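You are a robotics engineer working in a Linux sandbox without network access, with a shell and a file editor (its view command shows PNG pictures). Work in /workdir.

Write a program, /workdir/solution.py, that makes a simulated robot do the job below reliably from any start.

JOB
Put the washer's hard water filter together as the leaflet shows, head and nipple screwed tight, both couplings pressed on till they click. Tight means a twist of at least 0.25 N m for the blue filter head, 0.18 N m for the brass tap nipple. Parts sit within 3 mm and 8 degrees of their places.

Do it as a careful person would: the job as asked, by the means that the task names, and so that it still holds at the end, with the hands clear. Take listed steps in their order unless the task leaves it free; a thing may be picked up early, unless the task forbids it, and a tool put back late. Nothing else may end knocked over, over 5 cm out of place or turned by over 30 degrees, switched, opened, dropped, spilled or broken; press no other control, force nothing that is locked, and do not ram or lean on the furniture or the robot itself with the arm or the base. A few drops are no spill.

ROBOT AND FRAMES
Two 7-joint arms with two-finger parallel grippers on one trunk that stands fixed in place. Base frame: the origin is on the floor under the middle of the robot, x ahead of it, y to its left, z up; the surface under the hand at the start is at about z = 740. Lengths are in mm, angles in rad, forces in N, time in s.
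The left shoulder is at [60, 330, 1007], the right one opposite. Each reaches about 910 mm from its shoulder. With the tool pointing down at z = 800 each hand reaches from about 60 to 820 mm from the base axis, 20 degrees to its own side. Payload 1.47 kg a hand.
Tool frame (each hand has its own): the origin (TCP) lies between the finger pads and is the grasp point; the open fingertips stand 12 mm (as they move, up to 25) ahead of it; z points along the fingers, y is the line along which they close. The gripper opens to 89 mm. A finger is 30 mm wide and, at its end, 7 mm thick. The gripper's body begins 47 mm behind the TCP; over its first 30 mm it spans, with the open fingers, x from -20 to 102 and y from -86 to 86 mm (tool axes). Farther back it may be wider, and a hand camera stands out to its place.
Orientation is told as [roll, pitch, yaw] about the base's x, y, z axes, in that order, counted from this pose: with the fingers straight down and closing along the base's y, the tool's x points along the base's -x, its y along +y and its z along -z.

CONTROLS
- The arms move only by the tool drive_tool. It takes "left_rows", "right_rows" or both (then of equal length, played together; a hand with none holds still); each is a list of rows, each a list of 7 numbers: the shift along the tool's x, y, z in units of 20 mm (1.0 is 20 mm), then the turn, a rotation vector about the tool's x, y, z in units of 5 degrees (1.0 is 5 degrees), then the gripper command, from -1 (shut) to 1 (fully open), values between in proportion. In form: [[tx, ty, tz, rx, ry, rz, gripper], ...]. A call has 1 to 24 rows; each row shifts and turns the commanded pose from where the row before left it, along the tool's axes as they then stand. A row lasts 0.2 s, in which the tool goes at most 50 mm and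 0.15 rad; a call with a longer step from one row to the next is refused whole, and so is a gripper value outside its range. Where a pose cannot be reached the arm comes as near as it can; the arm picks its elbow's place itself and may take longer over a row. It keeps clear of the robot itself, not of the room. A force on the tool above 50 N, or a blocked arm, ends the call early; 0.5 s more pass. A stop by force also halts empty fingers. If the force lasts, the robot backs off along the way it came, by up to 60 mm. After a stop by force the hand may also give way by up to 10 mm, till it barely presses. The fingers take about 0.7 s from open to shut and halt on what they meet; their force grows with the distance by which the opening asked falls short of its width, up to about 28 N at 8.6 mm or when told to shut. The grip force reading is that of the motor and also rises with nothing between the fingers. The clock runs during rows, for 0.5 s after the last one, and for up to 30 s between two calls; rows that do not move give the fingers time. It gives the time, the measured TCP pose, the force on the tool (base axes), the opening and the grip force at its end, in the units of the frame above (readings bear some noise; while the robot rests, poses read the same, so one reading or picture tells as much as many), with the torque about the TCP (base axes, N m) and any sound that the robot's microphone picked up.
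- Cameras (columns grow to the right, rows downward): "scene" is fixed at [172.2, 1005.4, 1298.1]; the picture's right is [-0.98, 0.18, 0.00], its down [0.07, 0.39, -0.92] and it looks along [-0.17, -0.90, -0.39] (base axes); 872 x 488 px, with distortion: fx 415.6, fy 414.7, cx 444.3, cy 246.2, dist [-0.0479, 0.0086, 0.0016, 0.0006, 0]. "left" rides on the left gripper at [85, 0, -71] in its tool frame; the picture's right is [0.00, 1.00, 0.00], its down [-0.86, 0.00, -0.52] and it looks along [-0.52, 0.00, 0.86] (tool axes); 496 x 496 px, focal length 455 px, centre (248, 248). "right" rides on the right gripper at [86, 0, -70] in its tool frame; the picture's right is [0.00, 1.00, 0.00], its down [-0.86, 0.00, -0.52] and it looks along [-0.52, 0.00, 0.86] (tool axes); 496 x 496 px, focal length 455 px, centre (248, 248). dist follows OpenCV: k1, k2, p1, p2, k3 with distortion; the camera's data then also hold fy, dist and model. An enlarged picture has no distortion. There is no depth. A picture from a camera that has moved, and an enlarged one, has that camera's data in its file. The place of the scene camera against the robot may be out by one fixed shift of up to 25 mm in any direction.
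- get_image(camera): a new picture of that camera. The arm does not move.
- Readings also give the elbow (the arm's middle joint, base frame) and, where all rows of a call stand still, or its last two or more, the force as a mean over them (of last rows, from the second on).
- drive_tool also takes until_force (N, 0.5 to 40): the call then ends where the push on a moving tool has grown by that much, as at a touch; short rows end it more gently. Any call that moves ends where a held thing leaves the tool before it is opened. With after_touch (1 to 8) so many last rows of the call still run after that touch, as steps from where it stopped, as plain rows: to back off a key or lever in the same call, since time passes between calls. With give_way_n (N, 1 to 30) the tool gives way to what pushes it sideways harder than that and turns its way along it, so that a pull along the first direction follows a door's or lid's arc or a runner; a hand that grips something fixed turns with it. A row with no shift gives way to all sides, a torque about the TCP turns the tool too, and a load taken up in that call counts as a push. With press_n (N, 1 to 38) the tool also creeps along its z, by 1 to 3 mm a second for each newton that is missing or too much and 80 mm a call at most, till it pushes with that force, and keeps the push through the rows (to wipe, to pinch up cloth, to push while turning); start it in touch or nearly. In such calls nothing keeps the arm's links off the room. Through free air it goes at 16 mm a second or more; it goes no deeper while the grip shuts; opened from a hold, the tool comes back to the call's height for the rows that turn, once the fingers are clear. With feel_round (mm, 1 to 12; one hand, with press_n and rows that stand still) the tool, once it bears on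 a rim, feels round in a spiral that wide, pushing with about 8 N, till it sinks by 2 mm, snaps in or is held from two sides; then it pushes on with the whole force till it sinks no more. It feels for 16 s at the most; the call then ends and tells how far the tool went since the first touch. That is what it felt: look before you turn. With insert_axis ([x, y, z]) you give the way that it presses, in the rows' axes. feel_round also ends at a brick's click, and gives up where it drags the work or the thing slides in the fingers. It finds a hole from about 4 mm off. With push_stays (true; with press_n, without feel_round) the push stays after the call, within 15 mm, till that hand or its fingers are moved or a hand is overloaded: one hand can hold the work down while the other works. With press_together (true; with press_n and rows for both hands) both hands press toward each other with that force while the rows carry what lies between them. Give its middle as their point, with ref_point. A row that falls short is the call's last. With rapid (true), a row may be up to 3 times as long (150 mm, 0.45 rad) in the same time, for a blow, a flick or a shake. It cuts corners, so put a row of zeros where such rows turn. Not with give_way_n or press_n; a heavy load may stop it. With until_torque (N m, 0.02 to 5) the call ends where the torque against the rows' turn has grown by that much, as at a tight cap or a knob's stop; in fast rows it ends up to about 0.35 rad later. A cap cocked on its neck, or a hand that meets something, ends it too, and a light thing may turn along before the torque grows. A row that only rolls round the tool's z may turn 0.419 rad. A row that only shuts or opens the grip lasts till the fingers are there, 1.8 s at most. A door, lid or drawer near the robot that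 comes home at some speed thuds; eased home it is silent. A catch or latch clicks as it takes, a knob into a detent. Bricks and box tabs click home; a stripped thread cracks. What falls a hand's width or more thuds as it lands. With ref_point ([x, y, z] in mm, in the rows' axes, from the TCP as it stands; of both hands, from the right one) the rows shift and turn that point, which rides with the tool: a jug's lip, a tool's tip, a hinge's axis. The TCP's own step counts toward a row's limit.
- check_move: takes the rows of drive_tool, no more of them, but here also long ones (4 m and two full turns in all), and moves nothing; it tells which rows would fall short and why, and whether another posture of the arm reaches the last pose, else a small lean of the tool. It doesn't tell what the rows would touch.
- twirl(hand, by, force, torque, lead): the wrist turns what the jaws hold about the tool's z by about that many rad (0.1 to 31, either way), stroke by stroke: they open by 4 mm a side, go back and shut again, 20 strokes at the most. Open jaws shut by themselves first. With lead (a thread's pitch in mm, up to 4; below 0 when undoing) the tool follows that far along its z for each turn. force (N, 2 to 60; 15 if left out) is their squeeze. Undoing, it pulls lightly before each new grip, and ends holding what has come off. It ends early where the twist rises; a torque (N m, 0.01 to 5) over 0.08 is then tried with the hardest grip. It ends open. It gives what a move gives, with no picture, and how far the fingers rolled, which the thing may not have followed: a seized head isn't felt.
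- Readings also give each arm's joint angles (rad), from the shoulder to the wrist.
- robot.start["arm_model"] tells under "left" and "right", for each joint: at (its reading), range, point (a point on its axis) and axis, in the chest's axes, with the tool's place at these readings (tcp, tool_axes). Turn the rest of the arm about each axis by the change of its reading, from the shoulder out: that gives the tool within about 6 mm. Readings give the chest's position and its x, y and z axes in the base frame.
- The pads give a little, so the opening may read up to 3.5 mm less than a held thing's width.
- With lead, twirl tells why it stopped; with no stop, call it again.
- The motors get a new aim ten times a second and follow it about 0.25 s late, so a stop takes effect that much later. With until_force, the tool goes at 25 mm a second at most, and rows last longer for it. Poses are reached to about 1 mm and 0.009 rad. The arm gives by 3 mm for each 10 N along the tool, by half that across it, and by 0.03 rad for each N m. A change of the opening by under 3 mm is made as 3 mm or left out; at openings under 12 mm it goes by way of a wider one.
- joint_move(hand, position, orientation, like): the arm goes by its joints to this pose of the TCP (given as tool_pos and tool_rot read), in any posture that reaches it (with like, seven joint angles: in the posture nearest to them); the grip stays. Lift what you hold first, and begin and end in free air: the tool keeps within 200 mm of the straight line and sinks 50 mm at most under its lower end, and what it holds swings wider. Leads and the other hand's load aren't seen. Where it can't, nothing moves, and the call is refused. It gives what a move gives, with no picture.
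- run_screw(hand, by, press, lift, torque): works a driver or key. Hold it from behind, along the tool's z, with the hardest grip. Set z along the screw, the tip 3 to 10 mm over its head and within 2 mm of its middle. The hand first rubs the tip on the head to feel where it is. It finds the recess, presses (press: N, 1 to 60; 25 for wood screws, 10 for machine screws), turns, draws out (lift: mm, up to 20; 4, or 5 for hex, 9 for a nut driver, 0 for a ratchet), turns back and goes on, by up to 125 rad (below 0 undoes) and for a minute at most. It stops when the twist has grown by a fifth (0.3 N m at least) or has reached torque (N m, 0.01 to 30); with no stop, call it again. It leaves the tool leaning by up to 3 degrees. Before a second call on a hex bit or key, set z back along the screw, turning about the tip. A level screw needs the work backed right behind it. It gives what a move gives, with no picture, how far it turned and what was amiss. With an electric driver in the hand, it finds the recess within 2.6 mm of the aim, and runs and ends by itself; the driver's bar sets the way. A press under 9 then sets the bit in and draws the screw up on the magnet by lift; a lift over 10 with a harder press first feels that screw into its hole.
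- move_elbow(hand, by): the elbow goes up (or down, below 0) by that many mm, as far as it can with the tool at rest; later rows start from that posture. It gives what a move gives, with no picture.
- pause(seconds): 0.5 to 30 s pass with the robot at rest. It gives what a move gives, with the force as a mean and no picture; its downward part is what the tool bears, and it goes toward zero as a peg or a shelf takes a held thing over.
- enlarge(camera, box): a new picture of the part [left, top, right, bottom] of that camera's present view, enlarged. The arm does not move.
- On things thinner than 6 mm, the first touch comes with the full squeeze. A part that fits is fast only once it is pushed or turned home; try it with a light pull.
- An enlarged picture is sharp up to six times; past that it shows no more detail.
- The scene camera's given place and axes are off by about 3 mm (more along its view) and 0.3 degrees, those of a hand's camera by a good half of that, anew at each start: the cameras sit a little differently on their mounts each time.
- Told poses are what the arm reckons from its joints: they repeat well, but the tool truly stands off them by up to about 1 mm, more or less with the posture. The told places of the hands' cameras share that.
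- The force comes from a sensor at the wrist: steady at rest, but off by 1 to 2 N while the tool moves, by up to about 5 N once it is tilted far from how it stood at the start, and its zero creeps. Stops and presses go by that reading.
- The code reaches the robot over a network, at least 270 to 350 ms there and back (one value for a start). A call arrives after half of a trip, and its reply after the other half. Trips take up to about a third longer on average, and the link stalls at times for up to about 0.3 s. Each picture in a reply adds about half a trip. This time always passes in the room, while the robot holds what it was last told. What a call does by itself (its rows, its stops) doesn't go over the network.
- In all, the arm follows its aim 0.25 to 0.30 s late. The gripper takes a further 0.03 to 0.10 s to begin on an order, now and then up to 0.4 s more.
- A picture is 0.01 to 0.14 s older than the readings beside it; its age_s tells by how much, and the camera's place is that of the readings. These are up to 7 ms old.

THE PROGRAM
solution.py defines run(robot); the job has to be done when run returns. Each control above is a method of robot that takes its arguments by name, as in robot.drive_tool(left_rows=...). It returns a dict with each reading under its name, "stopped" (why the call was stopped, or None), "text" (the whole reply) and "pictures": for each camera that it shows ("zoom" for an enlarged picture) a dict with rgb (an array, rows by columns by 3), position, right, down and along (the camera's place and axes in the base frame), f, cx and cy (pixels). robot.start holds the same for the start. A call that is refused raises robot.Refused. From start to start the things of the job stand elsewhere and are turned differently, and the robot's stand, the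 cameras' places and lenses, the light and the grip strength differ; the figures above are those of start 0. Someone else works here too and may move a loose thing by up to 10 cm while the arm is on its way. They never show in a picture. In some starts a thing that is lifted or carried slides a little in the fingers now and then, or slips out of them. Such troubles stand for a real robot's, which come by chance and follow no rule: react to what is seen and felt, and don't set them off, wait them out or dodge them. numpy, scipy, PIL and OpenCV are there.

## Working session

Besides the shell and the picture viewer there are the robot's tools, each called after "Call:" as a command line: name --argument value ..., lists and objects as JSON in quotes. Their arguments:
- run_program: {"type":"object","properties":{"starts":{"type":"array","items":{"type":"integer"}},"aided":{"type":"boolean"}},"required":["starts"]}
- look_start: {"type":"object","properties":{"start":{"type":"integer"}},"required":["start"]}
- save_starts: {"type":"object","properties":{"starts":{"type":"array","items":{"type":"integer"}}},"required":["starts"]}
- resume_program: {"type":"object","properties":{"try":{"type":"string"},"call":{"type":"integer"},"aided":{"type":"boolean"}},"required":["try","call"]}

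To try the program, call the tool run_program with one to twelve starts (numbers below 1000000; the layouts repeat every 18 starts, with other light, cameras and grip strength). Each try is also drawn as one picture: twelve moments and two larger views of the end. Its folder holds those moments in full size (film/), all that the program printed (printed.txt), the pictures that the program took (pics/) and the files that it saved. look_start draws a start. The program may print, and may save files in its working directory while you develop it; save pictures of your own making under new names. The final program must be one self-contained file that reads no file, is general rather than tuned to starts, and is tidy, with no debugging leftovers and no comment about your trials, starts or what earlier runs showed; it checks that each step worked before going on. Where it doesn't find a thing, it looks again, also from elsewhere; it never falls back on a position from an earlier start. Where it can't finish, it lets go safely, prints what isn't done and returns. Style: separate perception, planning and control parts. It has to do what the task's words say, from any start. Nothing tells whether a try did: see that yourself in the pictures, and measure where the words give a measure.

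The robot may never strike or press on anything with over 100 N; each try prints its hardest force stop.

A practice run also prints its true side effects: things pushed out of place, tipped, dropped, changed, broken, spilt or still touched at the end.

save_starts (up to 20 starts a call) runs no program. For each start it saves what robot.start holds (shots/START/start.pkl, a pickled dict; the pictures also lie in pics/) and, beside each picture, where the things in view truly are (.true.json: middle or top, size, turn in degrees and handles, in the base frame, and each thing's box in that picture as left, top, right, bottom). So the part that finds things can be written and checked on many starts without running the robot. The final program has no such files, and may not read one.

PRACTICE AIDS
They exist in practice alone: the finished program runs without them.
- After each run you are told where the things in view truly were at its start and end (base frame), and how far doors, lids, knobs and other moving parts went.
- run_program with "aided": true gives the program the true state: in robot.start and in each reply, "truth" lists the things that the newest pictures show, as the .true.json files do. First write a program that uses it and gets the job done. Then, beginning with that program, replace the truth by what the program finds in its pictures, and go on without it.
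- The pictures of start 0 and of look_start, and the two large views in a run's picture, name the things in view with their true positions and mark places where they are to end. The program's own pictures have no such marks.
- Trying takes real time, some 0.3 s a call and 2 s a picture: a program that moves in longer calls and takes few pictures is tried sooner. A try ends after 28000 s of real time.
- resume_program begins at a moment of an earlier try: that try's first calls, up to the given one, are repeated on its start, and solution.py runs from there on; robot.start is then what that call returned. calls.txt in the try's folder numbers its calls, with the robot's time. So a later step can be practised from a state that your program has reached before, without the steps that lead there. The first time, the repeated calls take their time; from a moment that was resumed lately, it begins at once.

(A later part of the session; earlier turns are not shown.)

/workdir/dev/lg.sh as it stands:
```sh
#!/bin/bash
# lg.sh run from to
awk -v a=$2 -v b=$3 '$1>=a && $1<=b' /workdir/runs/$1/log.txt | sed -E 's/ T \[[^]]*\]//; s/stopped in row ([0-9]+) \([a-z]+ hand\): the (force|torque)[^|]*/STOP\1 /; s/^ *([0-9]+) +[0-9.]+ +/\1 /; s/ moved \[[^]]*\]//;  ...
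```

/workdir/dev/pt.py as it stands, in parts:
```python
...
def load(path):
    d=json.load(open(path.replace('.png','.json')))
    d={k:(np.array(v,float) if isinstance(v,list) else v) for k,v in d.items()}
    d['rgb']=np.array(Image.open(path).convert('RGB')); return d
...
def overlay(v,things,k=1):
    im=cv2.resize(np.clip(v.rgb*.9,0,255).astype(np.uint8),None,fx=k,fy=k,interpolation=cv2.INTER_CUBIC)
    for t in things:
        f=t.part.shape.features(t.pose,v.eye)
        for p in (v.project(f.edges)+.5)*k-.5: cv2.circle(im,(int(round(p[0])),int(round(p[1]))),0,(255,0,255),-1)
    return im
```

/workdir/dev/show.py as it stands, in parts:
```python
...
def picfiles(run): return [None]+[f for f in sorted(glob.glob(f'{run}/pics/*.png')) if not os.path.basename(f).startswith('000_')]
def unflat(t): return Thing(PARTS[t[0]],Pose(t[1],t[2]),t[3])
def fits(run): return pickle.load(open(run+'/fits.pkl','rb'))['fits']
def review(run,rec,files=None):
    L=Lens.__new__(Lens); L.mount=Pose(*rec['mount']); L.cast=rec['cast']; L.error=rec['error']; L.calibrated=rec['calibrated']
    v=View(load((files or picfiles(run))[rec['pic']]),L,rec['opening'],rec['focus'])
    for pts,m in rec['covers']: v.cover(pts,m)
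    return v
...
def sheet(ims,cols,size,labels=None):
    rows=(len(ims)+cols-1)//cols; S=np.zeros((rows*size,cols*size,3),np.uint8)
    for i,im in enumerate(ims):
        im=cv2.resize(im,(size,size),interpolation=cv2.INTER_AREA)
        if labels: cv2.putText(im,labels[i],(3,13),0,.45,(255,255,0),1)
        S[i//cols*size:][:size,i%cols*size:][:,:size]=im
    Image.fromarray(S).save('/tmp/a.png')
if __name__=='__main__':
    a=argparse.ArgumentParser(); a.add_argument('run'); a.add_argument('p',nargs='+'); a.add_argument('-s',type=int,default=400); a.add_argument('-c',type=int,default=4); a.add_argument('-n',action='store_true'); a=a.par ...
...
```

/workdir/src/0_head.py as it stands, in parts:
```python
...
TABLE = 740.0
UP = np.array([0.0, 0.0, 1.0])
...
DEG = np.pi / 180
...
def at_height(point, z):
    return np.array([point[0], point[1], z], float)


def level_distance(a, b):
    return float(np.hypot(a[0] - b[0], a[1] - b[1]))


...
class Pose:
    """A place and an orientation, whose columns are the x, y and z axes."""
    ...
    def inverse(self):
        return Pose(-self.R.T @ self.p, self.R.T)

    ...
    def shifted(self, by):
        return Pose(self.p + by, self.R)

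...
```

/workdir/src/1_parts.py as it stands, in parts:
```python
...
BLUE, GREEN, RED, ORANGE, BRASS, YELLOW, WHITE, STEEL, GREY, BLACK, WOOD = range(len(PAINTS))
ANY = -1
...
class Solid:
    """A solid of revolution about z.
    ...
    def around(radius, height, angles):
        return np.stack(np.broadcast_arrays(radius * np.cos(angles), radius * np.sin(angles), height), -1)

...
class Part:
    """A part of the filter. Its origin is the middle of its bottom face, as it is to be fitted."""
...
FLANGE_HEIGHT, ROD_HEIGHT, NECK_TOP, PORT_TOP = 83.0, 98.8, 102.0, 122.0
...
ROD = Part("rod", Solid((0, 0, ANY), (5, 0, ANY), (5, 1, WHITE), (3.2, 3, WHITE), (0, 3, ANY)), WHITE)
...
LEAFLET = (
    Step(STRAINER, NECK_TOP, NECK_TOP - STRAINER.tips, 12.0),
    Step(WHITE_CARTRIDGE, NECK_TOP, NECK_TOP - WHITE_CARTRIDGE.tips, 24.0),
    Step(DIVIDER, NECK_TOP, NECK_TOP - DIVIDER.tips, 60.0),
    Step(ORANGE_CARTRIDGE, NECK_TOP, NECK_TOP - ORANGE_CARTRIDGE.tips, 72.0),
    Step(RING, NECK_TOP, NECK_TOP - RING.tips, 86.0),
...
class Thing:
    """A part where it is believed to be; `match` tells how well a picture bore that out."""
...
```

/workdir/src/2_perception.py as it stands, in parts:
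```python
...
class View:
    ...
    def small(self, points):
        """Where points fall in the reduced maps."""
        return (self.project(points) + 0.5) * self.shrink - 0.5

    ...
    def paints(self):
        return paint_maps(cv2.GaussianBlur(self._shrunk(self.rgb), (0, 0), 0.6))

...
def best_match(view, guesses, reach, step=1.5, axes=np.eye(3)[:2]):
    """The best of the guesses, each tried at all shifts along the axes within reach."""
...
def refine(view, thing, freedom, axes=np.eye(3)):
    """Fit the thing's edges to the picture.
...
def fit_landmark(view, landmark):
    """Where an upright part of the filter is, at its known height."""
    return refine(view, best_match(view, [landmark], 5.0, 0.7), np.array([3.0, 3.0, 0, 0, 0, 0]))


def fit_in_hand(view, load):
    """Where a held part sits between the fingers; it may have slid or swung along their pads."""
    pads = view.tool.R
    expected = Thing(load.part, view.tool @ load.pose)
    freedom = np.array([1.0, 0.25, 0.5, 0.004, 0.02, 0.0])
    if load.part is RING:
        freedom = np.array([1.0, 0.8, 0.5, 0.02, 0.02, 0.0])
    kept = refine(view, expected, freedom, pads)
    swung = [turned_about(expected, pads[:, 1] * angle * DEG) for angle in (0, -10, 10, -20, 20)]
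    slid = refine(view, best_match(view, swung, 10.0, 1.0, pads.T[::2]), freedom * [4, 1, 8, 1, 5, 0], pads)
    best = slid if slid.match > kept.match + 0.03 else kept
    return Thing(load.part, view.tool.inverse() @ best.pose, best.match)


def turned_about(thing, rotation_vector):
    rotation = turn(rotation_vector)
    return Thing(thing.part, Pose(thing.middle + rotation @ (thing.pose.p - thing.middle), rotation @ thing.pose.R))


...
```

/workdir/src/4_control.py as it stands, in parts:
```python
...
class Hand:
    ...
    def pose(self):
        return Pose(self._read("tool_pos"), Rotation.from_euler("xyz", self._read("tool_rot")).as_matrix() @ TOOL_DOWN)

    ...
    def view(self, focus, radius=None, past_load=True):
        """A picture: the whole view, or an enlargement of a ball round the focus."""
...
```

View /tmp/a.png

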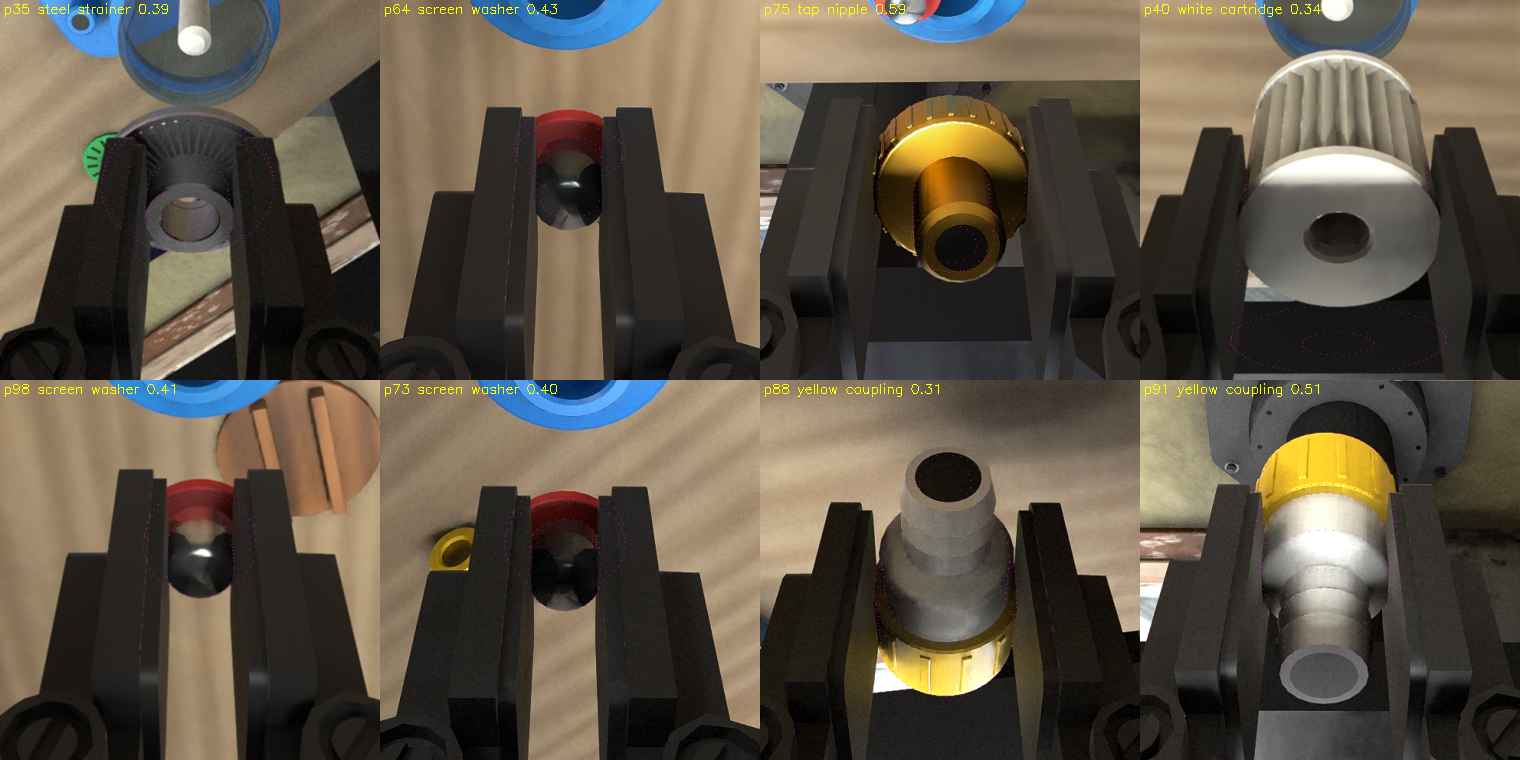

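```bash
cd /workdir && python3 - <<'EOF'
def between(f, a, b, new):
    s=open(f).read(); i=s.index(a); j=s.index(b,i) if b else len(s)
    open(f,'w').write(s[:i]+new+s[j:])
between('src/2_perception.py','def fit_in_hand','def turned_about','''def fit_in_hand(view, load):
    """Where a held part sits between the fingers; it may have sunk or swung along their pads."""
    pads = view.tool.R
    expected = Thing(load.part, view.tool @ load.pose)
    freedom = np.array([0.4, 0.2, 0.3, 0.004, 0.02, 0.0])
    kept = refine(view, expected, freedom, pads)
    swung = [turned_about(expected, pads[:, 1] * angle * DEG) for angle in (0, -8, 8, -16, 16)]
    sunk = [replace(thing, pose=thing.pose.shifted(-5 * UP)) for thing in swung]
    slid = refine(view, best_match(view, sunk, 7.0, 0.5, UP[None]), freedom * [1.5, 1, 3, 1, 3, 0], pads)
    best = slid if slid.match > kept.match + MARGIN else kept
    return Thing(load.part, view.tool.inverse() @ best.pose, best.match)


''')
EOF
cat > /tmp/t.py <<'EOF'
exec(open('/workdir/dev/show.py').read().split("if __name__")[0])
import collections
rows=collections.defaultdict(list)
for run in sorted(glob.glob('/workdir/runs/022_*')):
    F=picfiles(run); seen=set()
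    for r in fits(run):
        if r['fn']!='fit_in_hand' or r['thing'][3]>0 : continue
        v=review(run,r,F); load0=unflat(r['thing'])
        MARGIN=9; kept=fit_in_hand(v,load0); MARGIN=-9; sl=fit_in_hand(v,load0)
        s=f"{kept.match:.2f}/{sl.match-kept.match:+.2f}({np.linalg.norm(sl.middle-kept.middle):.0f})"
        for d in (2,5):
            l=replace(kept,pose=kept.pose.shifted(v.tool.R.T@UP*d))
            MARGIN=9; k=fit_in_hand(v,l); MARGIN=-9; q=fit_in_hand(v,l)
            s+=f" {q.match-k.match:+.2f}({np.linalg.norm(q.middle-kept.middle):.1f},{np.linalg.norm(k.middle-kept.middle):.1f})"
        rows[load0.part.name].append(s)
for k,v in rows.items(): print(k,'\n  '+'\n  '.join(' | '.join(v[i:i+3]) for i in range(0,len(v),3)))
EOF
python3 /tmp/t.py
```

```text
steel strainer 
  0.41/+0.00(1) +0.00(0.6,1.9) +0.11(0.6,4.9) | 0.43/+0.00(1) +0.03(0.5,1.7) +0.10(0.4,4.8) | 0.44/+0.00(1) +0.01(0.2,1.7) +0.14(0.2,4.8)
  0.44/-0.00(1) +0.03(0.3,1.7) +0.13(0.3,4.9) | 0.34/+0.06(3) -0.00(3.2,2.5) +0.04(3.3,4.8) | 0.37/+0.07(2) +0.12(2.0,1.9) +0.19(1.7,4.9)
white cartridge 
  0.28/+0.03(2) +0.02(2.4,1.8) +0.11(2.4,4.9) | 0.32/+0.02(2) +0.01(3.9,1.8) +0.12(3.7,5.0) | 0.37/+0.00(0) +0.06(0.3,1.8) +0.16(0.3,4.9)
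  0.48/+0.02(2) -0.05(0.4,1.8) +0.17(1.6,4.8) | 0.41/-0.02(1) -0.01(2.6,1.9) +0.11(0.3,4.9) | 0.43/+0.12(2) -0.01(2.6,2.2) +0.06(2.2,4.7)
  0.34/-0.01(2) -0.00(1.1,1.9) +0.15(1.7,4.9)
green divider 
  0.45/+0.00(1) +0.02(0.5,1.9) +0.12(0.8,4.9) | 0.50/+0.00(0) +0.03(0.6,1.7) +0.20(0.5,5.0) | 0.49/-0.00(0) +0.00(0.2,1.8) +0.18(0.1,4.9)
  0.50/+0.00(0) +0.01(0.2,1.8) +0.18(0.3,4.9) | 0.49/-0.02(1) +0.01(0.3,1.8) +0.15(0.3,4.9)
orange cartridge 
  0.70/+0.01(1) +0.07(0.8,1.8) +0.30(0.7,4.9) | 0.68/+0.01(0) +0.09(0.3,1.9) +0.29(0.3,5.1) | 0.65/+0.04(2) +0.22(0.9,1.8) +0.40(1.0,4.9)
  0.57/-0.00(0) +0.00(0.5,1.9) +0.28(0.3,4.9) | 0.62/+0.00(1) +0.01(0.5,1.9) +0.26(0.6,5.0)
sealing ring 
  0.49/+0.05(2) +0.02(2.3,2.0) +0.15(2.9,4.8) | 0.48/+0.04(2) +0.02(1.4,2.0) +0.15(2.7,4.9) | 0.43/+0.11(5) +0.16(4.7,1.9) +0.27(3.5,4.8)
  0.59/-0.11(1) +0.02(0.6,1.8) +0.24(0.7,4.9)
filter head 
  0.65/-0.04(0) +0.04(0.2,1.8) +0.26(0.1,4.8) | 0.63/-0.00(1) +0.03(0.6,1.6) +0.21(0.6,4.7) | 0.63/-0.01(0) -0.01(0.4,1.8) +0.16(0.1,4.7)
  0.64/-0.03(1) -0.05(1.0,1.6) +0.29(1.3,5.0)
screen washer 
  0.37/+0.04(0) +0.05(0.4,1.9) +0.12(0.2,4.9) | 0.40/+0.02(1) +0.04(0.6,1.9) +0.10(0.2,5.1) | 0.40/+0.00(1) +0.06(0.2,2.1) +0.13(0.9,4.9)
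tap nipple 
  0.66/+0.00(2) -0.01(5.6,1.7) +0.05(3.2,4.8) | 0.66/+0.00(1) +0.00(0.5,1.7) +0.26(0.8,5.1) | 0.68/-0.01(0) +0.15(0.2,2.0) +0.41(0.2,4.8)
  0.70/-0.01(0) -0.00(0.2,1.6) +0.34(0.4,5.0) | 0.70/-0.00(0) -0.03(0.4,1.6) +0.32(0.4,4.9)
yellow coupling 
  0.31/-0.00(1) +0.07(0.5,1.7) +0.17(0.5,5.1) | 0.51/-0.00(0) +0.01(0.1,2.0) +0.16(0.2,4.8)
grey coupling 
  0.54/+0.05(1) +0.25(1.1,1.9) +0.26(1.1,5.1) | 0.56/+0.00(1) +0.11(0.5,1.7) +0.21(0.5,4.9)
```

```bash
cd /workdir && W=175 dev/lg.sh 022_start5 236 340 | grep -vE "joint|rows1 g(89|78|67)|STATION|FIT "
```

```text
236 fit_landmark p72 filter head m0.80 at [516.7 19.4 846.5] tilt 0.0 h74 err [-0.3 0.4 0.5] true tilt 0
237 fit_in_hand p73 screen washer m0.40 at [516.1 18.4 931.2] tilt 0.1 h-1 err [0.1 0.4 0.2] true tilt 0
238 R rows3 g5 [517.1, 19.6, 897.7] h134 l0 F [0.2, -0.2, 0.1] o 10.8 
239 R rows1 g5 [515.8, 19.6, 897.1] h134 l0 F [0.2, -0.1, 0.2] o 10.8 
240 R rows10 g5 f12 [516.1, 19.6, 886.5] h134 l0 F [0.1, -0.4, 2.6] o 10.8 
241 R rows1 g5 [515.9, 19.3, 887.0] h134 l0 F [0.6, -0.1, 0.0] o 10.8 
242 R rows1 g23 [515.9, 19.5, 887.7] h134 l0 F [0.4, -0.2, 0.3] o 22.8 
243 R rows7 g23 [515.9, 19.9, 962.3] h134 l0 F [0.3, -0.2, 0.0] o 22.8 
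243 INSPECT screen washer
246 fit_landmark p74 filter head m0.81 at [516.4 19.7 846.5] tilt 0.0 h74 err [-0.6 0.7 0.5] true tilt 0
247 fit_height p75 screen washer m0.57 at [516.6 19.8 866.9] tilt 0.1 h74 err [-0.4 -0.2 9.9] true tilt 0
247 HOME False taken as True
247 TAKE right tap nipple cost 4.2
248 R rows1 g46 [510.9, 25.2, 955.0] h134 l3 F [0.4, 0.0, 0.2] o 46.1 
250 recheck p76 tap nipple m0.71 at [ 498.6 -217.6 753.8] tilt 93.3 h157 err [-1.4 0.4 -0.2] true tilt 92
251 R rows1 g46 [445.0, -195.5, 807.7] h-23 l50 F [-0.2, -0.4, 0.5] o 46.1 
252 R rows10 g46 f5 [487.8, -213.0, 769.7] h-23 l50 F [0.0, -0.1, 0.2] o 46.1 
253 R rows1 g17 [487.7, -213.2, 769.5] h-23 l50 F [0.2, -0.1, 0.4] o 27.6 
254 R rows3 g17 [487.6, -213.7, 797.1] h-23 l50 F [0.0, -0.1, -0.5] o 27.6 
255 fit_in_hand p77 tap nipple m0.66 at [ 498. -218.4 782.1] tilt 93.7 h157 err [-2. -0.4 0.1] true tilt 92
255 SET_DOWN right tap nipple@[ 600. -260. 760.8] t14 h120
258 R rows13 g17 f3.5 [606.7, -271.3, 775.7] h-60 l30 F [0.0, -0.4, 0.7] o 27.6 stopped in row 11 
259 R rows1 g46 [606.7, -271.3, 775.6] h-60 l30 F [0.2, -0.5, 0.4] o 45.2 
260 R rows7 g46 [623.9, -303.6, 840.6] h-60 l30 F [0.2, -0.3, 0.1] o 45.2 
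260 TAKE right tap nipple cost 0.2
262 recheck p78 tap nipple m0.80 at [ 601.8 -263.7 759. ] tilt 0.0 h-0 err [-0.2 0.3 0. ] true tilt 0
263 R rows1 g46 [601.6, -264.0, 837.6] h-30 l0 F [0.2, -0.1, 0.3] o 45.6 
264 R rows10 g46 f5 [601.7, -263.8, 777.2] h-30 l0 F [0.2, -0.7, 0.4] o 45.2 
265 R rows1 g17 [601.9, -263.6, 776.3] h-30 l0 F [0.3, -0.3, 0.3] o 27.6 
266 R rows3 g17 [601.9, -264.0, 805.0] h-30 l0 F [0.1, 0.0, -0.7] o 27.6 
266 SEAT right tap nipple
268 fit_landmark p79 filter head m0.70 at [517.7 19.1 846.5] tilt 0.0 h74 err [0.7 0.1 0.5] true tilt 0
269 fit_in_hand p80 tap nipple m0.66 at [515.9 19.6 943.6] tilt 0.3 h-1 err [-1.1 0.6 0.6] true tilt 0
270 R rows3 g17 [517.3, 19.0, 903.3] h-31 l0 F [0.0, -0.2, -0.4] o 27.6 
271 R rows1 g17 [518.5, 19.1, 902.6] h-31 l0 F [0.3, -0.4, -0.4] o 27.6 
272 R rows7 g17 f3.5 [518.3, 19.4, 897.1] h-31 l0 F [-0.1, -0.1, 0.5] o 27.6 stopped in row 6 (
273 R rows1 g40 [518.3, 19.4, 897.1] h-31 l0 F [0.1, -0.3, 0.2] o 39.6 
274 R rows7 g40 [517.9, 19.2, 972.5] h-31 l0 F [0.2, 0.0, 0.3] o 39.6 
274 INSPECT tap nipple
277 recheck p81 filter bowl m0.71 at [516.8 19.1 791. ] tilt 0.0 h75 err [-0.7 0.3 0. ] true tilt 0 yaw 74.0
278 fit_height p82 tap nipple m0.75 at [516.8 19. 877.8] tilt 0.1 h75 err [-1.2 -0. 0.8] true tilt 0
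278 HOME False taken as False
278 SCREW tap nipple
278 STEADY_BOWL
281 recheck p83 filter bowl m0.85 at [517. 18.9 791. ] tilt 0.0 h74 err [-0.5 0.2 0. ] true tilt 0 yaw 74.0
283 L rows10 g78 f5 [531.8, 72.1, 768.3] h74 l37 F [-0.8, -1.7, 0.0] o 77.1 
284 L rows1 g47 [532.0, 72.4, 768.6] h74 l37 F [-0.6, -1.4, 0.3] o 58.0 
285 R rows1 g40 [280.0, -364.8, 1080.1] h80 l0 F [0.3, -0.2, 0.4] o 40.0 
287 fit_landmark p84 tap nipple m0.77 at [517.3 19.4 879. ] tilt 0.0 h74 err [0.3 0.4 2. ] true tilt 0
288 R rows1 g40 [517.2, 19.5, 957.4] h30 l0 F [0.3, 0.2, 0.4] o 40.0 
289 R rows10 g40 f5 [517.5, 19.3, 896.4] h30 l0 F [0.2, -0.2, 0.4] o 40.0 
290 R rows1 g17 [517.4, 19.4, 896.7] h30 l0 F [-0.3, -0.2, 0.1] o 27.6 
291 R twirl [517.6, 18.9, 894.5] h-65 l1 F [0.3, -0.2, 0.3] o 41.2 fingers rolled: 7.994 | strokes: 4
292 R rows12 g41 [517.8, 18.4, 895.6] h30 l0 F [-0.3, -0.4, 0.3] o 41.2 
293 R twirl [517.1, 19.2, 892.6] h-64 l0 F [-0.1, 0.2, 0.2] o 41.2 fingers rolled: 7.994 | strokes: 4
294 R rows12 g41 [517.2, 19.1, 892.5] h30 l0 F [0.3, -0.5, 0.1] o 41.2 
295 R twirl [516.9, 19.3, 892.3] h9 l1 F [0.4, -0.2, 0.4] o 41.2 fingers rolled: 3.299 | strokes: 4 | stopped: the twist at the wrist rose to the torque asked for
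296 R rows1 g40 [516.9, 19.3, 892.3] h9 l1 F [0.2, -0.2, -0.3] o 41.2 
297 R rows7 g40 [516.2, 19.4, 967.1] h9 l1 F [0.3, -0.1, -0.2] o 41.2 
299 L rows7 g78 [544.0, 115.9, 827.6] h75 l37 F [-0.9, -2.0, 0.3] o 77.6 
299 INSPECT tap nipple
303 recheck p85 filter bowl m0.71 at [516.4 18.8 791. ] tilt 0.0 h75 err [-1.4 0.1 0. ] true tilt 0 yaw 75.0
304 fit_height p86 tap nipple m0.66 at [516.4 18.7 872.3] tilt 0.2 h75 err [-0.6 -0.3 0.3] true tilt 0
304 HOME True taken as True
304 TAKE right yellow coupling cost 1.4
305 R rows1 g44 [430.4, 81.4, 953.0] h144 l24 F [0.5, 0.0, 0.6] o 44.4 
308 recheck p87 yellow coupling m0.76 at [ 605.2 -131.9 752.1] tilt 100.8 h-23 err [0.2 1.1 0.1] true tilt 100
309 R rows1 g44 [631.0, -143.3, 826.1] h-23 l25 F [0.4, -0.1, 0.5] o 44.4 
310 R rows10 g44 f5 [607.7, -133.2, 770.8] h-24 l25 F [0.6, -0.4, 0.5] o 44.4 
311 R rows1 g15 [607.6, -133.2, 770.7] h-24 l25 F [0.3, -0.5, 0.6] o 26.0 
312 R rows3 g15 [607.8, -133.1, 799.1] h-24 l25 F [0.5, 0.0, 0.0] o 26.0 
313 fit_in_hand p88 yellow coupling m0.31 at [ 604.7 -132. 780.7] tilt 100.4 h-23 err [-0.3 0. 0.7] true tilt 100
313 SET_DOWN right yellow coupling@[ 640. -300. 765.5] t14 h-90
316 R rows13 g15 f3.5 [640.0, -282.0, 769.3] h-90 l61 F [0.4, 0.0, 0.6] o 26.0 stopped in row 11 
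317 R rows1 g44 [640.0, -282.1, 769.3] h-90 l61 F [0.2, -0.1, 0.2] o 44.0 
318 R rows7 g44 [639.9, -216.8, 804.9] h-90 l61 F [0.8, -0.1, 0.7] o 44.0 
318 TAKE right yellow coupling cost 0.1
319 R rows1 g40 [639.7, -216.6, 804.8] h-90 l61 F [0.6, -0.1, -0.1] o 40.5 
322 recheck p89 yellow coupling m0.65 at [ 639.7 -290.6 763. ] tilt 0.0 h-0 err [ 0.7 0.4 -0. ] true tilt 0
323 R rows1 g40 [640.1, -290.2, 843.7] h0 l0 F [0.2, -0.3, 0.5] o 40.5 
324 R rows10 g40 f5 [639.9, -290.9, 783.8] h0 l0 F [0.3, -0.2, 0.5] o 40.0 
325 R rows1 g11 [639.9, -290.9, 783.8] h0 l0 F [0.5, -0.2, 0.1] o 22.4 
326 R rows3 g11 [639.5, -290.1, 811.2] h0 l0 F [0.4, -0.4, 0.0] o 22.4 
326 SEAT right yellow coupling
328 fit_landmark p90 tap nipple m0.81 at [516.9 19.3 872. ] tilt 0.0 h75 err [-0.1 0.3 0. ] true tilt 0
329 fit_in_hand p91 yellow coupling m0.51 at [516.8 17.4 976.2] tilt 0.0 h0 err [-0.2 0.4 0.2] true tilt 0
330 R rows3 g11 [516.9, 19.6, 938.7] h0 l0 F [0.3, -0.1, 0.1] o 22.4 
331 R rows1 g11 [517.0, 19.5, 939.8] h0 l0 F [0.4, -0.5, 0.0] o 22.4 
332 R rows10 g11 f12 [517.7, 19.2, 930.1] h0 l0 F [-0.1, -1.1, 4.1] o 22.4 
333 R rows22 g11 f34 [519.5, 19.7, 918.5] h-0 l1 F [-6.3, -7.0, 24.7] o 22.8 heard: snap
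334 R rows1 g11 [519.2, 19.7, 918.6] h0 l1 F [-0.5, -0.4, 1.1] o 22.8 
335 R rows1 g35 [519.3, 19.7, 917.5] h0 l1 F [0.4, -0.3, 0.3] o 34.4 
336 R rows7 g35 [518.6, 19.3, 992.6] h0 l1 F [0.8, -0.2, 0.0] o 34.4 
336 INSPECT yellow coupling
339 recheck p92 filter bowl m0.71 at [517. 19.4 791. ] tilt 0.0 h75 err [-0.8 -0.3 0. ] true tilt 0 yaw 75.0
340 fit_height p93 yellow coupling m0.79 at [517. 19.6 898.5] tilt 0.6 h75 err [-1. -0.4 0.5] true tilt 0
340 HOME False taken as True
340 TAKE right grey coupling cost 1.4
```

```bash
cd /workdir && W=175 dev/lg.sh 022_start5 341 383 | grep -vE "rows1 g(89|78|67)|STATION|FIT "; W=175 dev/lg.sh 022_start0 329 342 | grep -vE "rows1 g(89|78|67)|STATION|FIT "; grep -h "fit_height.*washer" runs/022_start[80]/log.txt | cut -c1-150
```

```text
341 R rows1 g44 [430.1, 80.5, 968.4] h145 l24 F [0.2, -0.3, 0.3] o 44.8 
342 R joint [603.2, -402.5, 985.3] h92 l10 dq0.01 F [0.7, 0.1, 0.6] o 44.8 
343 R joint [603.1, -402.0, 837.6] h92 l10 dq0.01 F [0.2, -0.2, 0.1] o 44.8 
344 recheck p94 grey coupling m0.65 at [ 603. -427.3 752.2] tilt 101.8 h-89 err [0. 0.7 0.2] true tilt 100
345 R rows1 g44 [602.6, -402.7, 823.5] h91 l10 F [0.3, -0.5, 0.0] o 44.8 
346 R rows10 g44 f5 [602.5, -412.9, 765.5] h91 l10 F [0.3, 0.3, 2.5] o 44.4 
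347 R rows1 g15 [602.8, -413.1, 766.7] h91 l10 F [-1.4, 0.3, 6.9] o 26.0 
348 R rows3 g15 [603.2, -413.7, 792.1] h91 l10 F [0.1, -0.5, 0.1] o 26.0 
349 fit_in_hand p95 grey coupling m0.58 at [ 602.9 -426.3 779.3] tilt 101.0 h-89 err [-0.1 2.7 2.3] true tilt 100
349 SET_DOWN right grey coupling@[ 600. -300. 751.9] t100 h90
350 R joint [603.2, -413.5, 836.0] h91 l10 dq0.01 F [0.3, -0.2, 0.2] o 26.0 
351 R joint [599.8, -312.8, 792.1] h-90 l11 dq0.01 F [0.8, -0.2, 0.1] o 26.0 
352 R rows13 g15 f3.5 [600.1, -312.4, 767.0] h-90 l11 F [0.1, -0.5, 0.8] o 26.0 stopped in row 9 (
353 R rows1 g44 [600.0, -312.4, 766.9] h-90 l11 F [0.3, -0.3, 0.2] o 44.0 
354 R rows7 g44 [599.2, -327.0, 840.2] h-90 l11 F [0.3, -0.3, 0.0] o 44.0 
354 TAKE right grey coupling cost 0.7
355 R joint [600.5, -257.7, 836.2] h90 l30 dq0.02 F [1.1, -0.2, 0.7] o 44.0 
356 recheck p96 grey coupling m0.77 at [ 599.7 -295.9 752.1] tilt 101.9 h89 err [-0.3 2.1 0.1] true tilt 100
357 R rows1 g44 [600.4, -261.1, 823.1] h90 l30 F [0.9, -0.2, 0.1] o 44.0 
358 R rows10 g44 f5 [599.6, -291.4, 771.0] h90 l30 F [0.3, 0.2, 0.1] o 44.0 
359 R rows1 g15 [599.6, -291.2, 771.0] h90 l30 F [0.3, -0.2, 0.4] o 26.0 
360 R rows3 g15 [599.5, -291.7, 799.6] h90 l30 F [0.8, -0.2, 0.0] o 26.0 
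361 fit_in_hand p97 grey coupling m0.57 at [ 599.1 -296.6 781.3] tilt 101.3 h90 err [-0.9 1.4 0.3] true tilt 99
361 SET_DOWN right grey coupling@[ 600. -300. 765.5] t14 h-90
361 REFUSED joint_move joint_move was refused: it found no way there; nothing moved
361 REFUSED joint_move joint_move was refused: it found no way there; nothing moved
362 R joint [599.6, -292.3, 835.2] h90 l30 dq0.00 F [0.4, -0.2, -0.2] o 26.0 
362 REFUSED joint_move joint_move was refused: it found no way there; nothing moved
363 R joint [600.3, -282.4, 924.9] h-90 l57 dq0.02 F [0.6, -0.1, -0.3] o 26.0 
364 R joint [599.7, -281.9, 798.7] h-90 l57 dq0.04 F [0.4, -0.4, -0.4] o 26.0 
365 R rows13 g15 f3.5 [599.7, -282.0, 772.6] h-90 l57 F [0.5, 0.2, 0.6] o 26.0 stopped in row 10 
366 R rows1 g44 [599.6, -282.0, 772.5] h-90 l57 F [0.4, -0.4, 0.3] o 44.0 
367 R rows7 g44 [599.5, -218.2, 812.6] h-90 l57 F [0.5, -0.1, -0.2] o 44.0 
367 TAKE right grey coupling cost 13.4
368 R rows1 g40 [599.6, -218.5, 812.7] h-90 l57 F [0.7, -0.2, 0.0] o 40.0 
369 R joint [599.4, -219.0, 875.0] h-90 l57 dq0.03 F [-0.1, -0.8, 0.1] o 40.0 
370 R joint [620.8, -294.8, 858.3] h0 l12 dq0.01 F [0.5, -0.4, 0.2] o 40.0 
371 recheck p98 grey coupling m0.58 at [ 600.6 -289.3 763. ] tilt 0.0 h0 err [0.6 0.7 0. ] true tilt 0
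372 R rows1 g40 [618.5, -289.2, 844.4] h0 l12 F [0.2, -0.1, 0.4] o 40.5 
373 R rows10 g40 f5 [606.2, -289.3, 785.1] h-0 l12 F [0.6, -0.4, 0.2] o 40.0 
374 R rows1 g11 [606.1, -289.3, 785.1] h-0 l12 F [0.5, -0.4, 0.6] o 22.4 
375 R rows3 g11 [605.9, -289.4, 813.1] h-0 l12 F [0.7, -0.3, -0.1] o 22.4 
375 SEAT right grey coupling
376 R joint [606.1, -289.7, 984.8] h0 l12 dq0.01 F [-0.1, -0.4, -0.4] o 22.4 
377 R joint [533.4, 77.3, 985.7] h75 l12 dq0.01 F [0.4, -0.1, -0.1] o 22.4 
378 R joint [533.1, 78.7, 875.3] h75 l12 dq0.02 F [0.3, -0.2, 0.1] o 22.0 
379 recheck p99 filter bowl m0.54 at [517.1 20.3 791. ] tilt 0.0 h75 err [-0.7 0.6 0. ] true tilt 0 yaw 75.0
380 fit_landmark p100 spigot m0.06 at [527.4 78.9 760. ] tilt 0.0 h75 err [-4.9 5.1 0. ] true tilt 0 yaw 75.0
381 recheck p101 filter bowl m0.54 at [517.1 20.3 791. ] tilt 0.0 h75 err [-0.7 0.6 0. ] true tilt 0 yaw 75.0
382 fit_landmark p102 spigot m0.00 at [530.1 78. 760. ] tilt 0.0 h75 err [-2.2 4.2 0. ] true tilt 0 yaw 75.0
382 TROUBLE Trouble the spigot does not show clearly
382 MAKE_SAFE
383 R rows7 g11 f15 [535.7, 89.6, 929.1] h75 l12 F [0.5, 0.0, 0.0] o 22.0 
383 SET_DOWN right grey coupling@[ 600. -160. 763.] t0 h0
329 R rows3 g5 [508.7, 41.2, 906.1] h83 l16 F [-1.8, 0.8, -0.8] o 11.2 
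330 R rows1 g5 [510.0, 41.9, 906.2] h83 l16 F [-1.7, 0.8, -0.9] o 11.2 
331 R rows10 g5 f12 [509.6, 42.2, 894.4] h83 l16 F [-1.5, 0.7, -0.8] o 11.2 
332 R rows1 g5 [509.6, 42.3, 894.6] h83 l16 F [-1.4, 0.6, -0.7] o 11.2 
333 R rows1 g23 [509.7, 43.3, 895.4] h83 l16 F [-1.3, 0.7, -0.5] o 22.9 
334 R rows7 g23 [507.2, 22.0, 967.0] h83 l16 F [-1.6, 0.5, -0.9] o 22.9 
334 INSPECT screen washer
336 R joint [510.6, 49.6, 955.5] h83 l3 dq0.01 F [-1.1, -0.2, -0.1] o 88.9 
337 fit_landmark p101 filter head m0.78 at [509.7 42.6 846.5] tilt 0.0 h83 err [-0.3 0.6 0.5] true tilt 0
338 fit_height p102 screen washer m0.78 at [509.8 42.6 856.9] tilt 0.0 h83 err [ -0.2 -4.4 -11.1] true tilt 17
338 HOME True taken as True
338 TAKE left tap nipple cost 7.5
339 L rows1 g46 [280.6, 364.9, 1080.5] h-80 l0 F [-0.3, -0.8, 0.0] o 46.3 
340 R joint [280.4, -364.8, 1080.2] h80 l0 dq0.04 F [-0.8, -0.1, 0.2] o 88.9 
340 REFUSED joint_move joint_move was refused: it found no way there; nothing moved
341 L joint [300.1, 364.5, 1060.0] h146 l0 dq0.04 F [-0.5, -0.9, 0.0] o 46.3 
341 REFUSED joint_move joint_move was refused: it found no way there; nothing moved
341 TROUBLE NoWay no clear way for the left hand
341 MAKE_SAFE
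341 TAKE left tap nipple cost 7.5
341 REFUSED joint_move joint_move was refused: it found no way there; nothing moved
342 L joint [300.2, 364.5, 1060.2] h146 l0 dq0.04 F [-0.5, -0.9, -0.1] o 46.3 
342 REFUSED joint_move joint_move was refused: it found no way there; nothing moved
 338  656.6   fit_height p102 screen washer m0.78 at [509.8  42.6 856.9] tilt 0.0 h83 moved [ 0.1 -0.  -6.3] err [ -0.2  -4.4 -11.1] true tilt 17
 230  514.7   fit_height p68 screen washer m0.67 at [ 498.  -125.9  850.4] tilt 0.1 h74 moved [  0.    0.1 -12.9] err [  0.  -10.9 -18.6] true tilt 0
```

```bash
cd /workdir && python3 dev/show.py 022_start5 75 99 100 93 022_start0 102 022_start8 68 022_start7 37 022_start5 61 -s 380 -c 4
```

```text
(no output)
```

View /tmp/a.png

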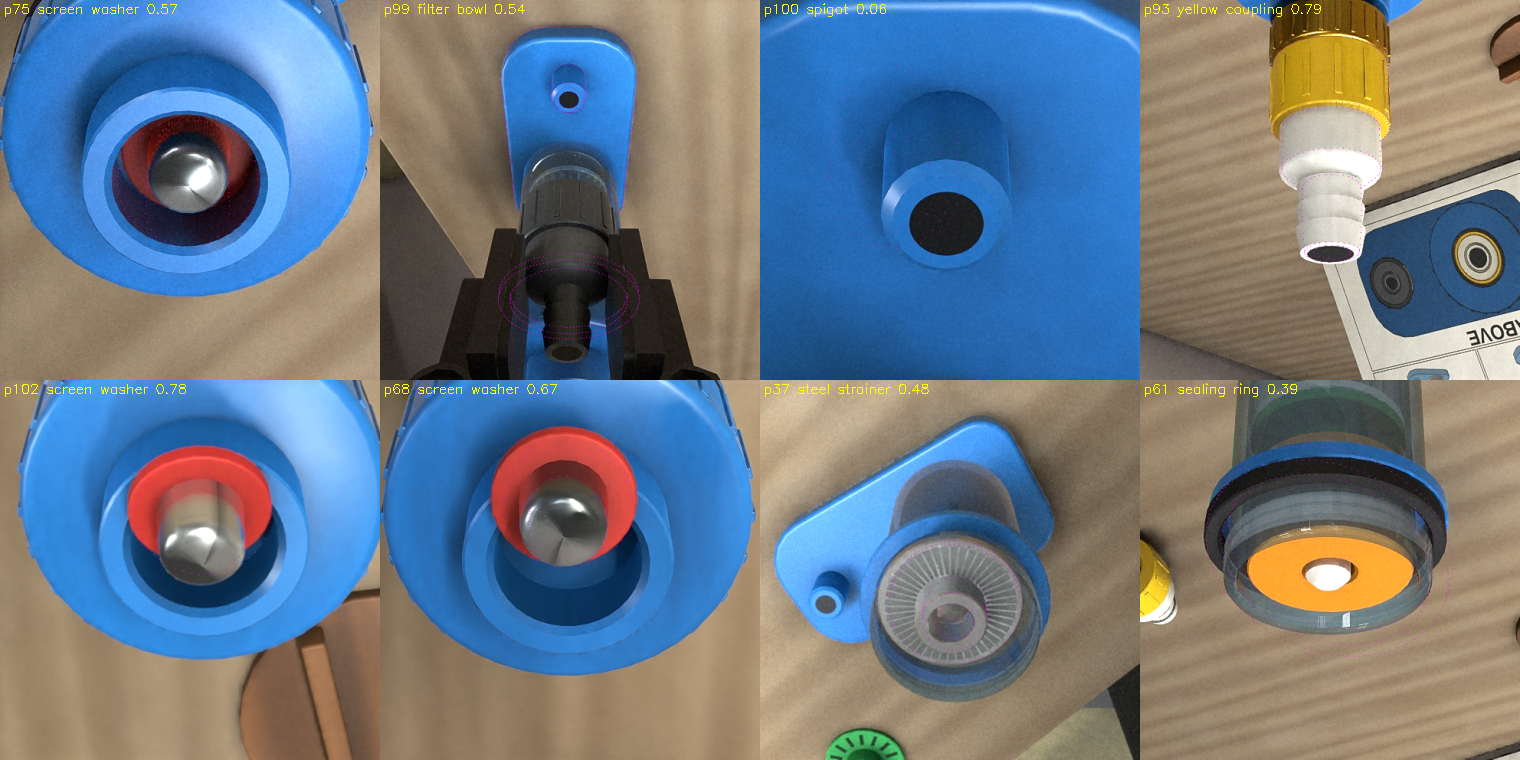

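```bash
cd /workdir && cat > /tmp/t.py <<'EOF'
exec(open('/workdir/dev/show.py').read().split("if __name__")[0])
def share(view,points,paint):
    px=np.round(view.small(points)).astype(int); return float(view.paints[paint][px[:,1],px[:,0]].mean())
A=np.arange(0,360,5)*DEG
SP=Part("spigot", Solid((0, 0, ANY), (7, 0, BLUE), (7, 14.8, BLUE), (5.8, 16, BLUE), (3.8, 16, BLACK), (0, 16, ANY)), WOOD)
for run in sorted(glob.glob('/workdir/runs/022_*')):
    F=picfiles(run); R=fits(run); s=''
    for a,r in zip(R,R[1:]):
        if r['fn']=='fit_height' and a['fn']=='fit_landmark':
            v=review(run,a,F); lm=unflat(a['out'])
            if a['out'][0]=='flange':
                rod=Thing(ROD,Pose(at_height(lm.pose.p,TABLE+ROD_HEIGHT),np.eye(3))); f=fit_landmark(v,rod)
                s+=f" | {r['out'][0][:5]} fl{lm.match:.2f} rod{f.match:.2f} d{level_distance(f.pose.p,rod.pose.p):.1f}"
            else:
                top=at_height(lm.pose.p,TABLE+PORT_TOP)
                s+=f" | washer rim {share(v,top+Solid.around(13,0.,A),RED):.2f} in {np.mean([share(v,top+Solid.around(k,0.,A),RED) for k in (7,8,9)]):.2f}"
        if r['out'][0]=='spigot':
            v=review(run,r,F); t=unflat(r['thing']); f=fit_landmark(v,Thing(SP,t.pose)); s+=f" | spigot {f.match:.2f} {(f.pose.p-t.pose.p)[:2]}"
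    print(run[-6:],s)
EOF
python3 /tmp/t.py
```

```text
start0  | steel fl0.68 rod0.73 d0.1 | white fl0.67 rod0.65 d0.1 | green fl0.64 rod0.82 d0.1 | orang fl0.65 rod0.84 d0.2 | washer rim 0.25 in 0.44
start1  | steel fl0.68 rod0.75 d0.4 | white fl0.70 rod0.65 d0.3 | green fl0.71 rod0.75 d0.4 | orang fl0.63 rod0.80 d0.4
start3  | steel fl0.69 rod0.76 d0.1 | white fl0.75 rod0.64 d0.1 | green fl0.62 rod0.81 d0.1 | orang fl0.58 rod0.91 d0.5
start5  | steel fl0.71 rod0.73 d0.1 | white fl0.61 rod0.73 d0.2 | green fl0.66 rod0.76 d0.2 | orang fl0.61 rod0.86 d0.1 | washer rim 0.00 in 0.48 | spigot 0.66 [0.1  0.21] | spigot 0.66 [0.12 0.2 ] | spigot 0.66 [0.14 0.26] | spigot 0.66 [0.12 0.17] | spigot 0.67 [0.09 0.28] | spigot 0.66 [0.08 0.15]
start7  | steel fl0.52 rod0.21 d5.2
start8  | steel fl0.62 rod0.72 d0.2 | white fl0.63 rod0.66 d0.2 | green fl0.63 rod0.73 d0.2 | orang fl0.55 rod0.82 d0.2 | washer rim 0.28 in 0.14
```

```bash
cd /workdir && cat > /tmp/t.py <<'EOF'
exec(open('/workdir/dev/show.py').read().split("if __name__")[0])
ims=[]
for run in sorted(glob.glob('/workdir/runs/022_*')):
    F=picfiles(run); R=fits(run); s=''
    for r in R:
        if r['fn']=='fit_height' and r['out'][0] in [x.part.name for x in LEAFLET[:3]]:
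            v=review(run,r,F); t=unflat(r['thing']); s+=' | after '+r['out'][0][:5]
            for st in LEAFLET[:3]:
                h=Thing(st.part,Pose(at_height(t.pose.p,TABLE+st.home),np.eye(3)))
                s+=f" {best_match(v,[h],1.0,0.5).match:.2f}"
            if run[-1] in '15': ims.append(overlay(v,[]))
    print(run[-6:],s)
sheet(ims,6,260)
EOF
python3 /tmp/t.py
```

```text
start0  | after steel 0.34 0.28 0.01 | after white 0.30 0.48 0.01 | after green 0.33 0.27 0.48
start1  | after steel 0.40 0.30 0.02 | after white 0.35 0.45 0.05 | after green 0.35 0.30 0.47
start3  | after steel 0.34 0.28 0.01 | after white 0.33 0.45 0.01 | after green 0.37 0.29 0.47
start5  | after steel 0.38 0.29 0.01 | after white 0.30 0.42 0.03 | after green 0.31 0.27 0.44
start7  | after steel 0.24 0.21 0.00
start8  | after steel 0.28 0.21 0.01 | after white 0.27 0.42 0.04 | after green 0.26 0.21 0.45
```

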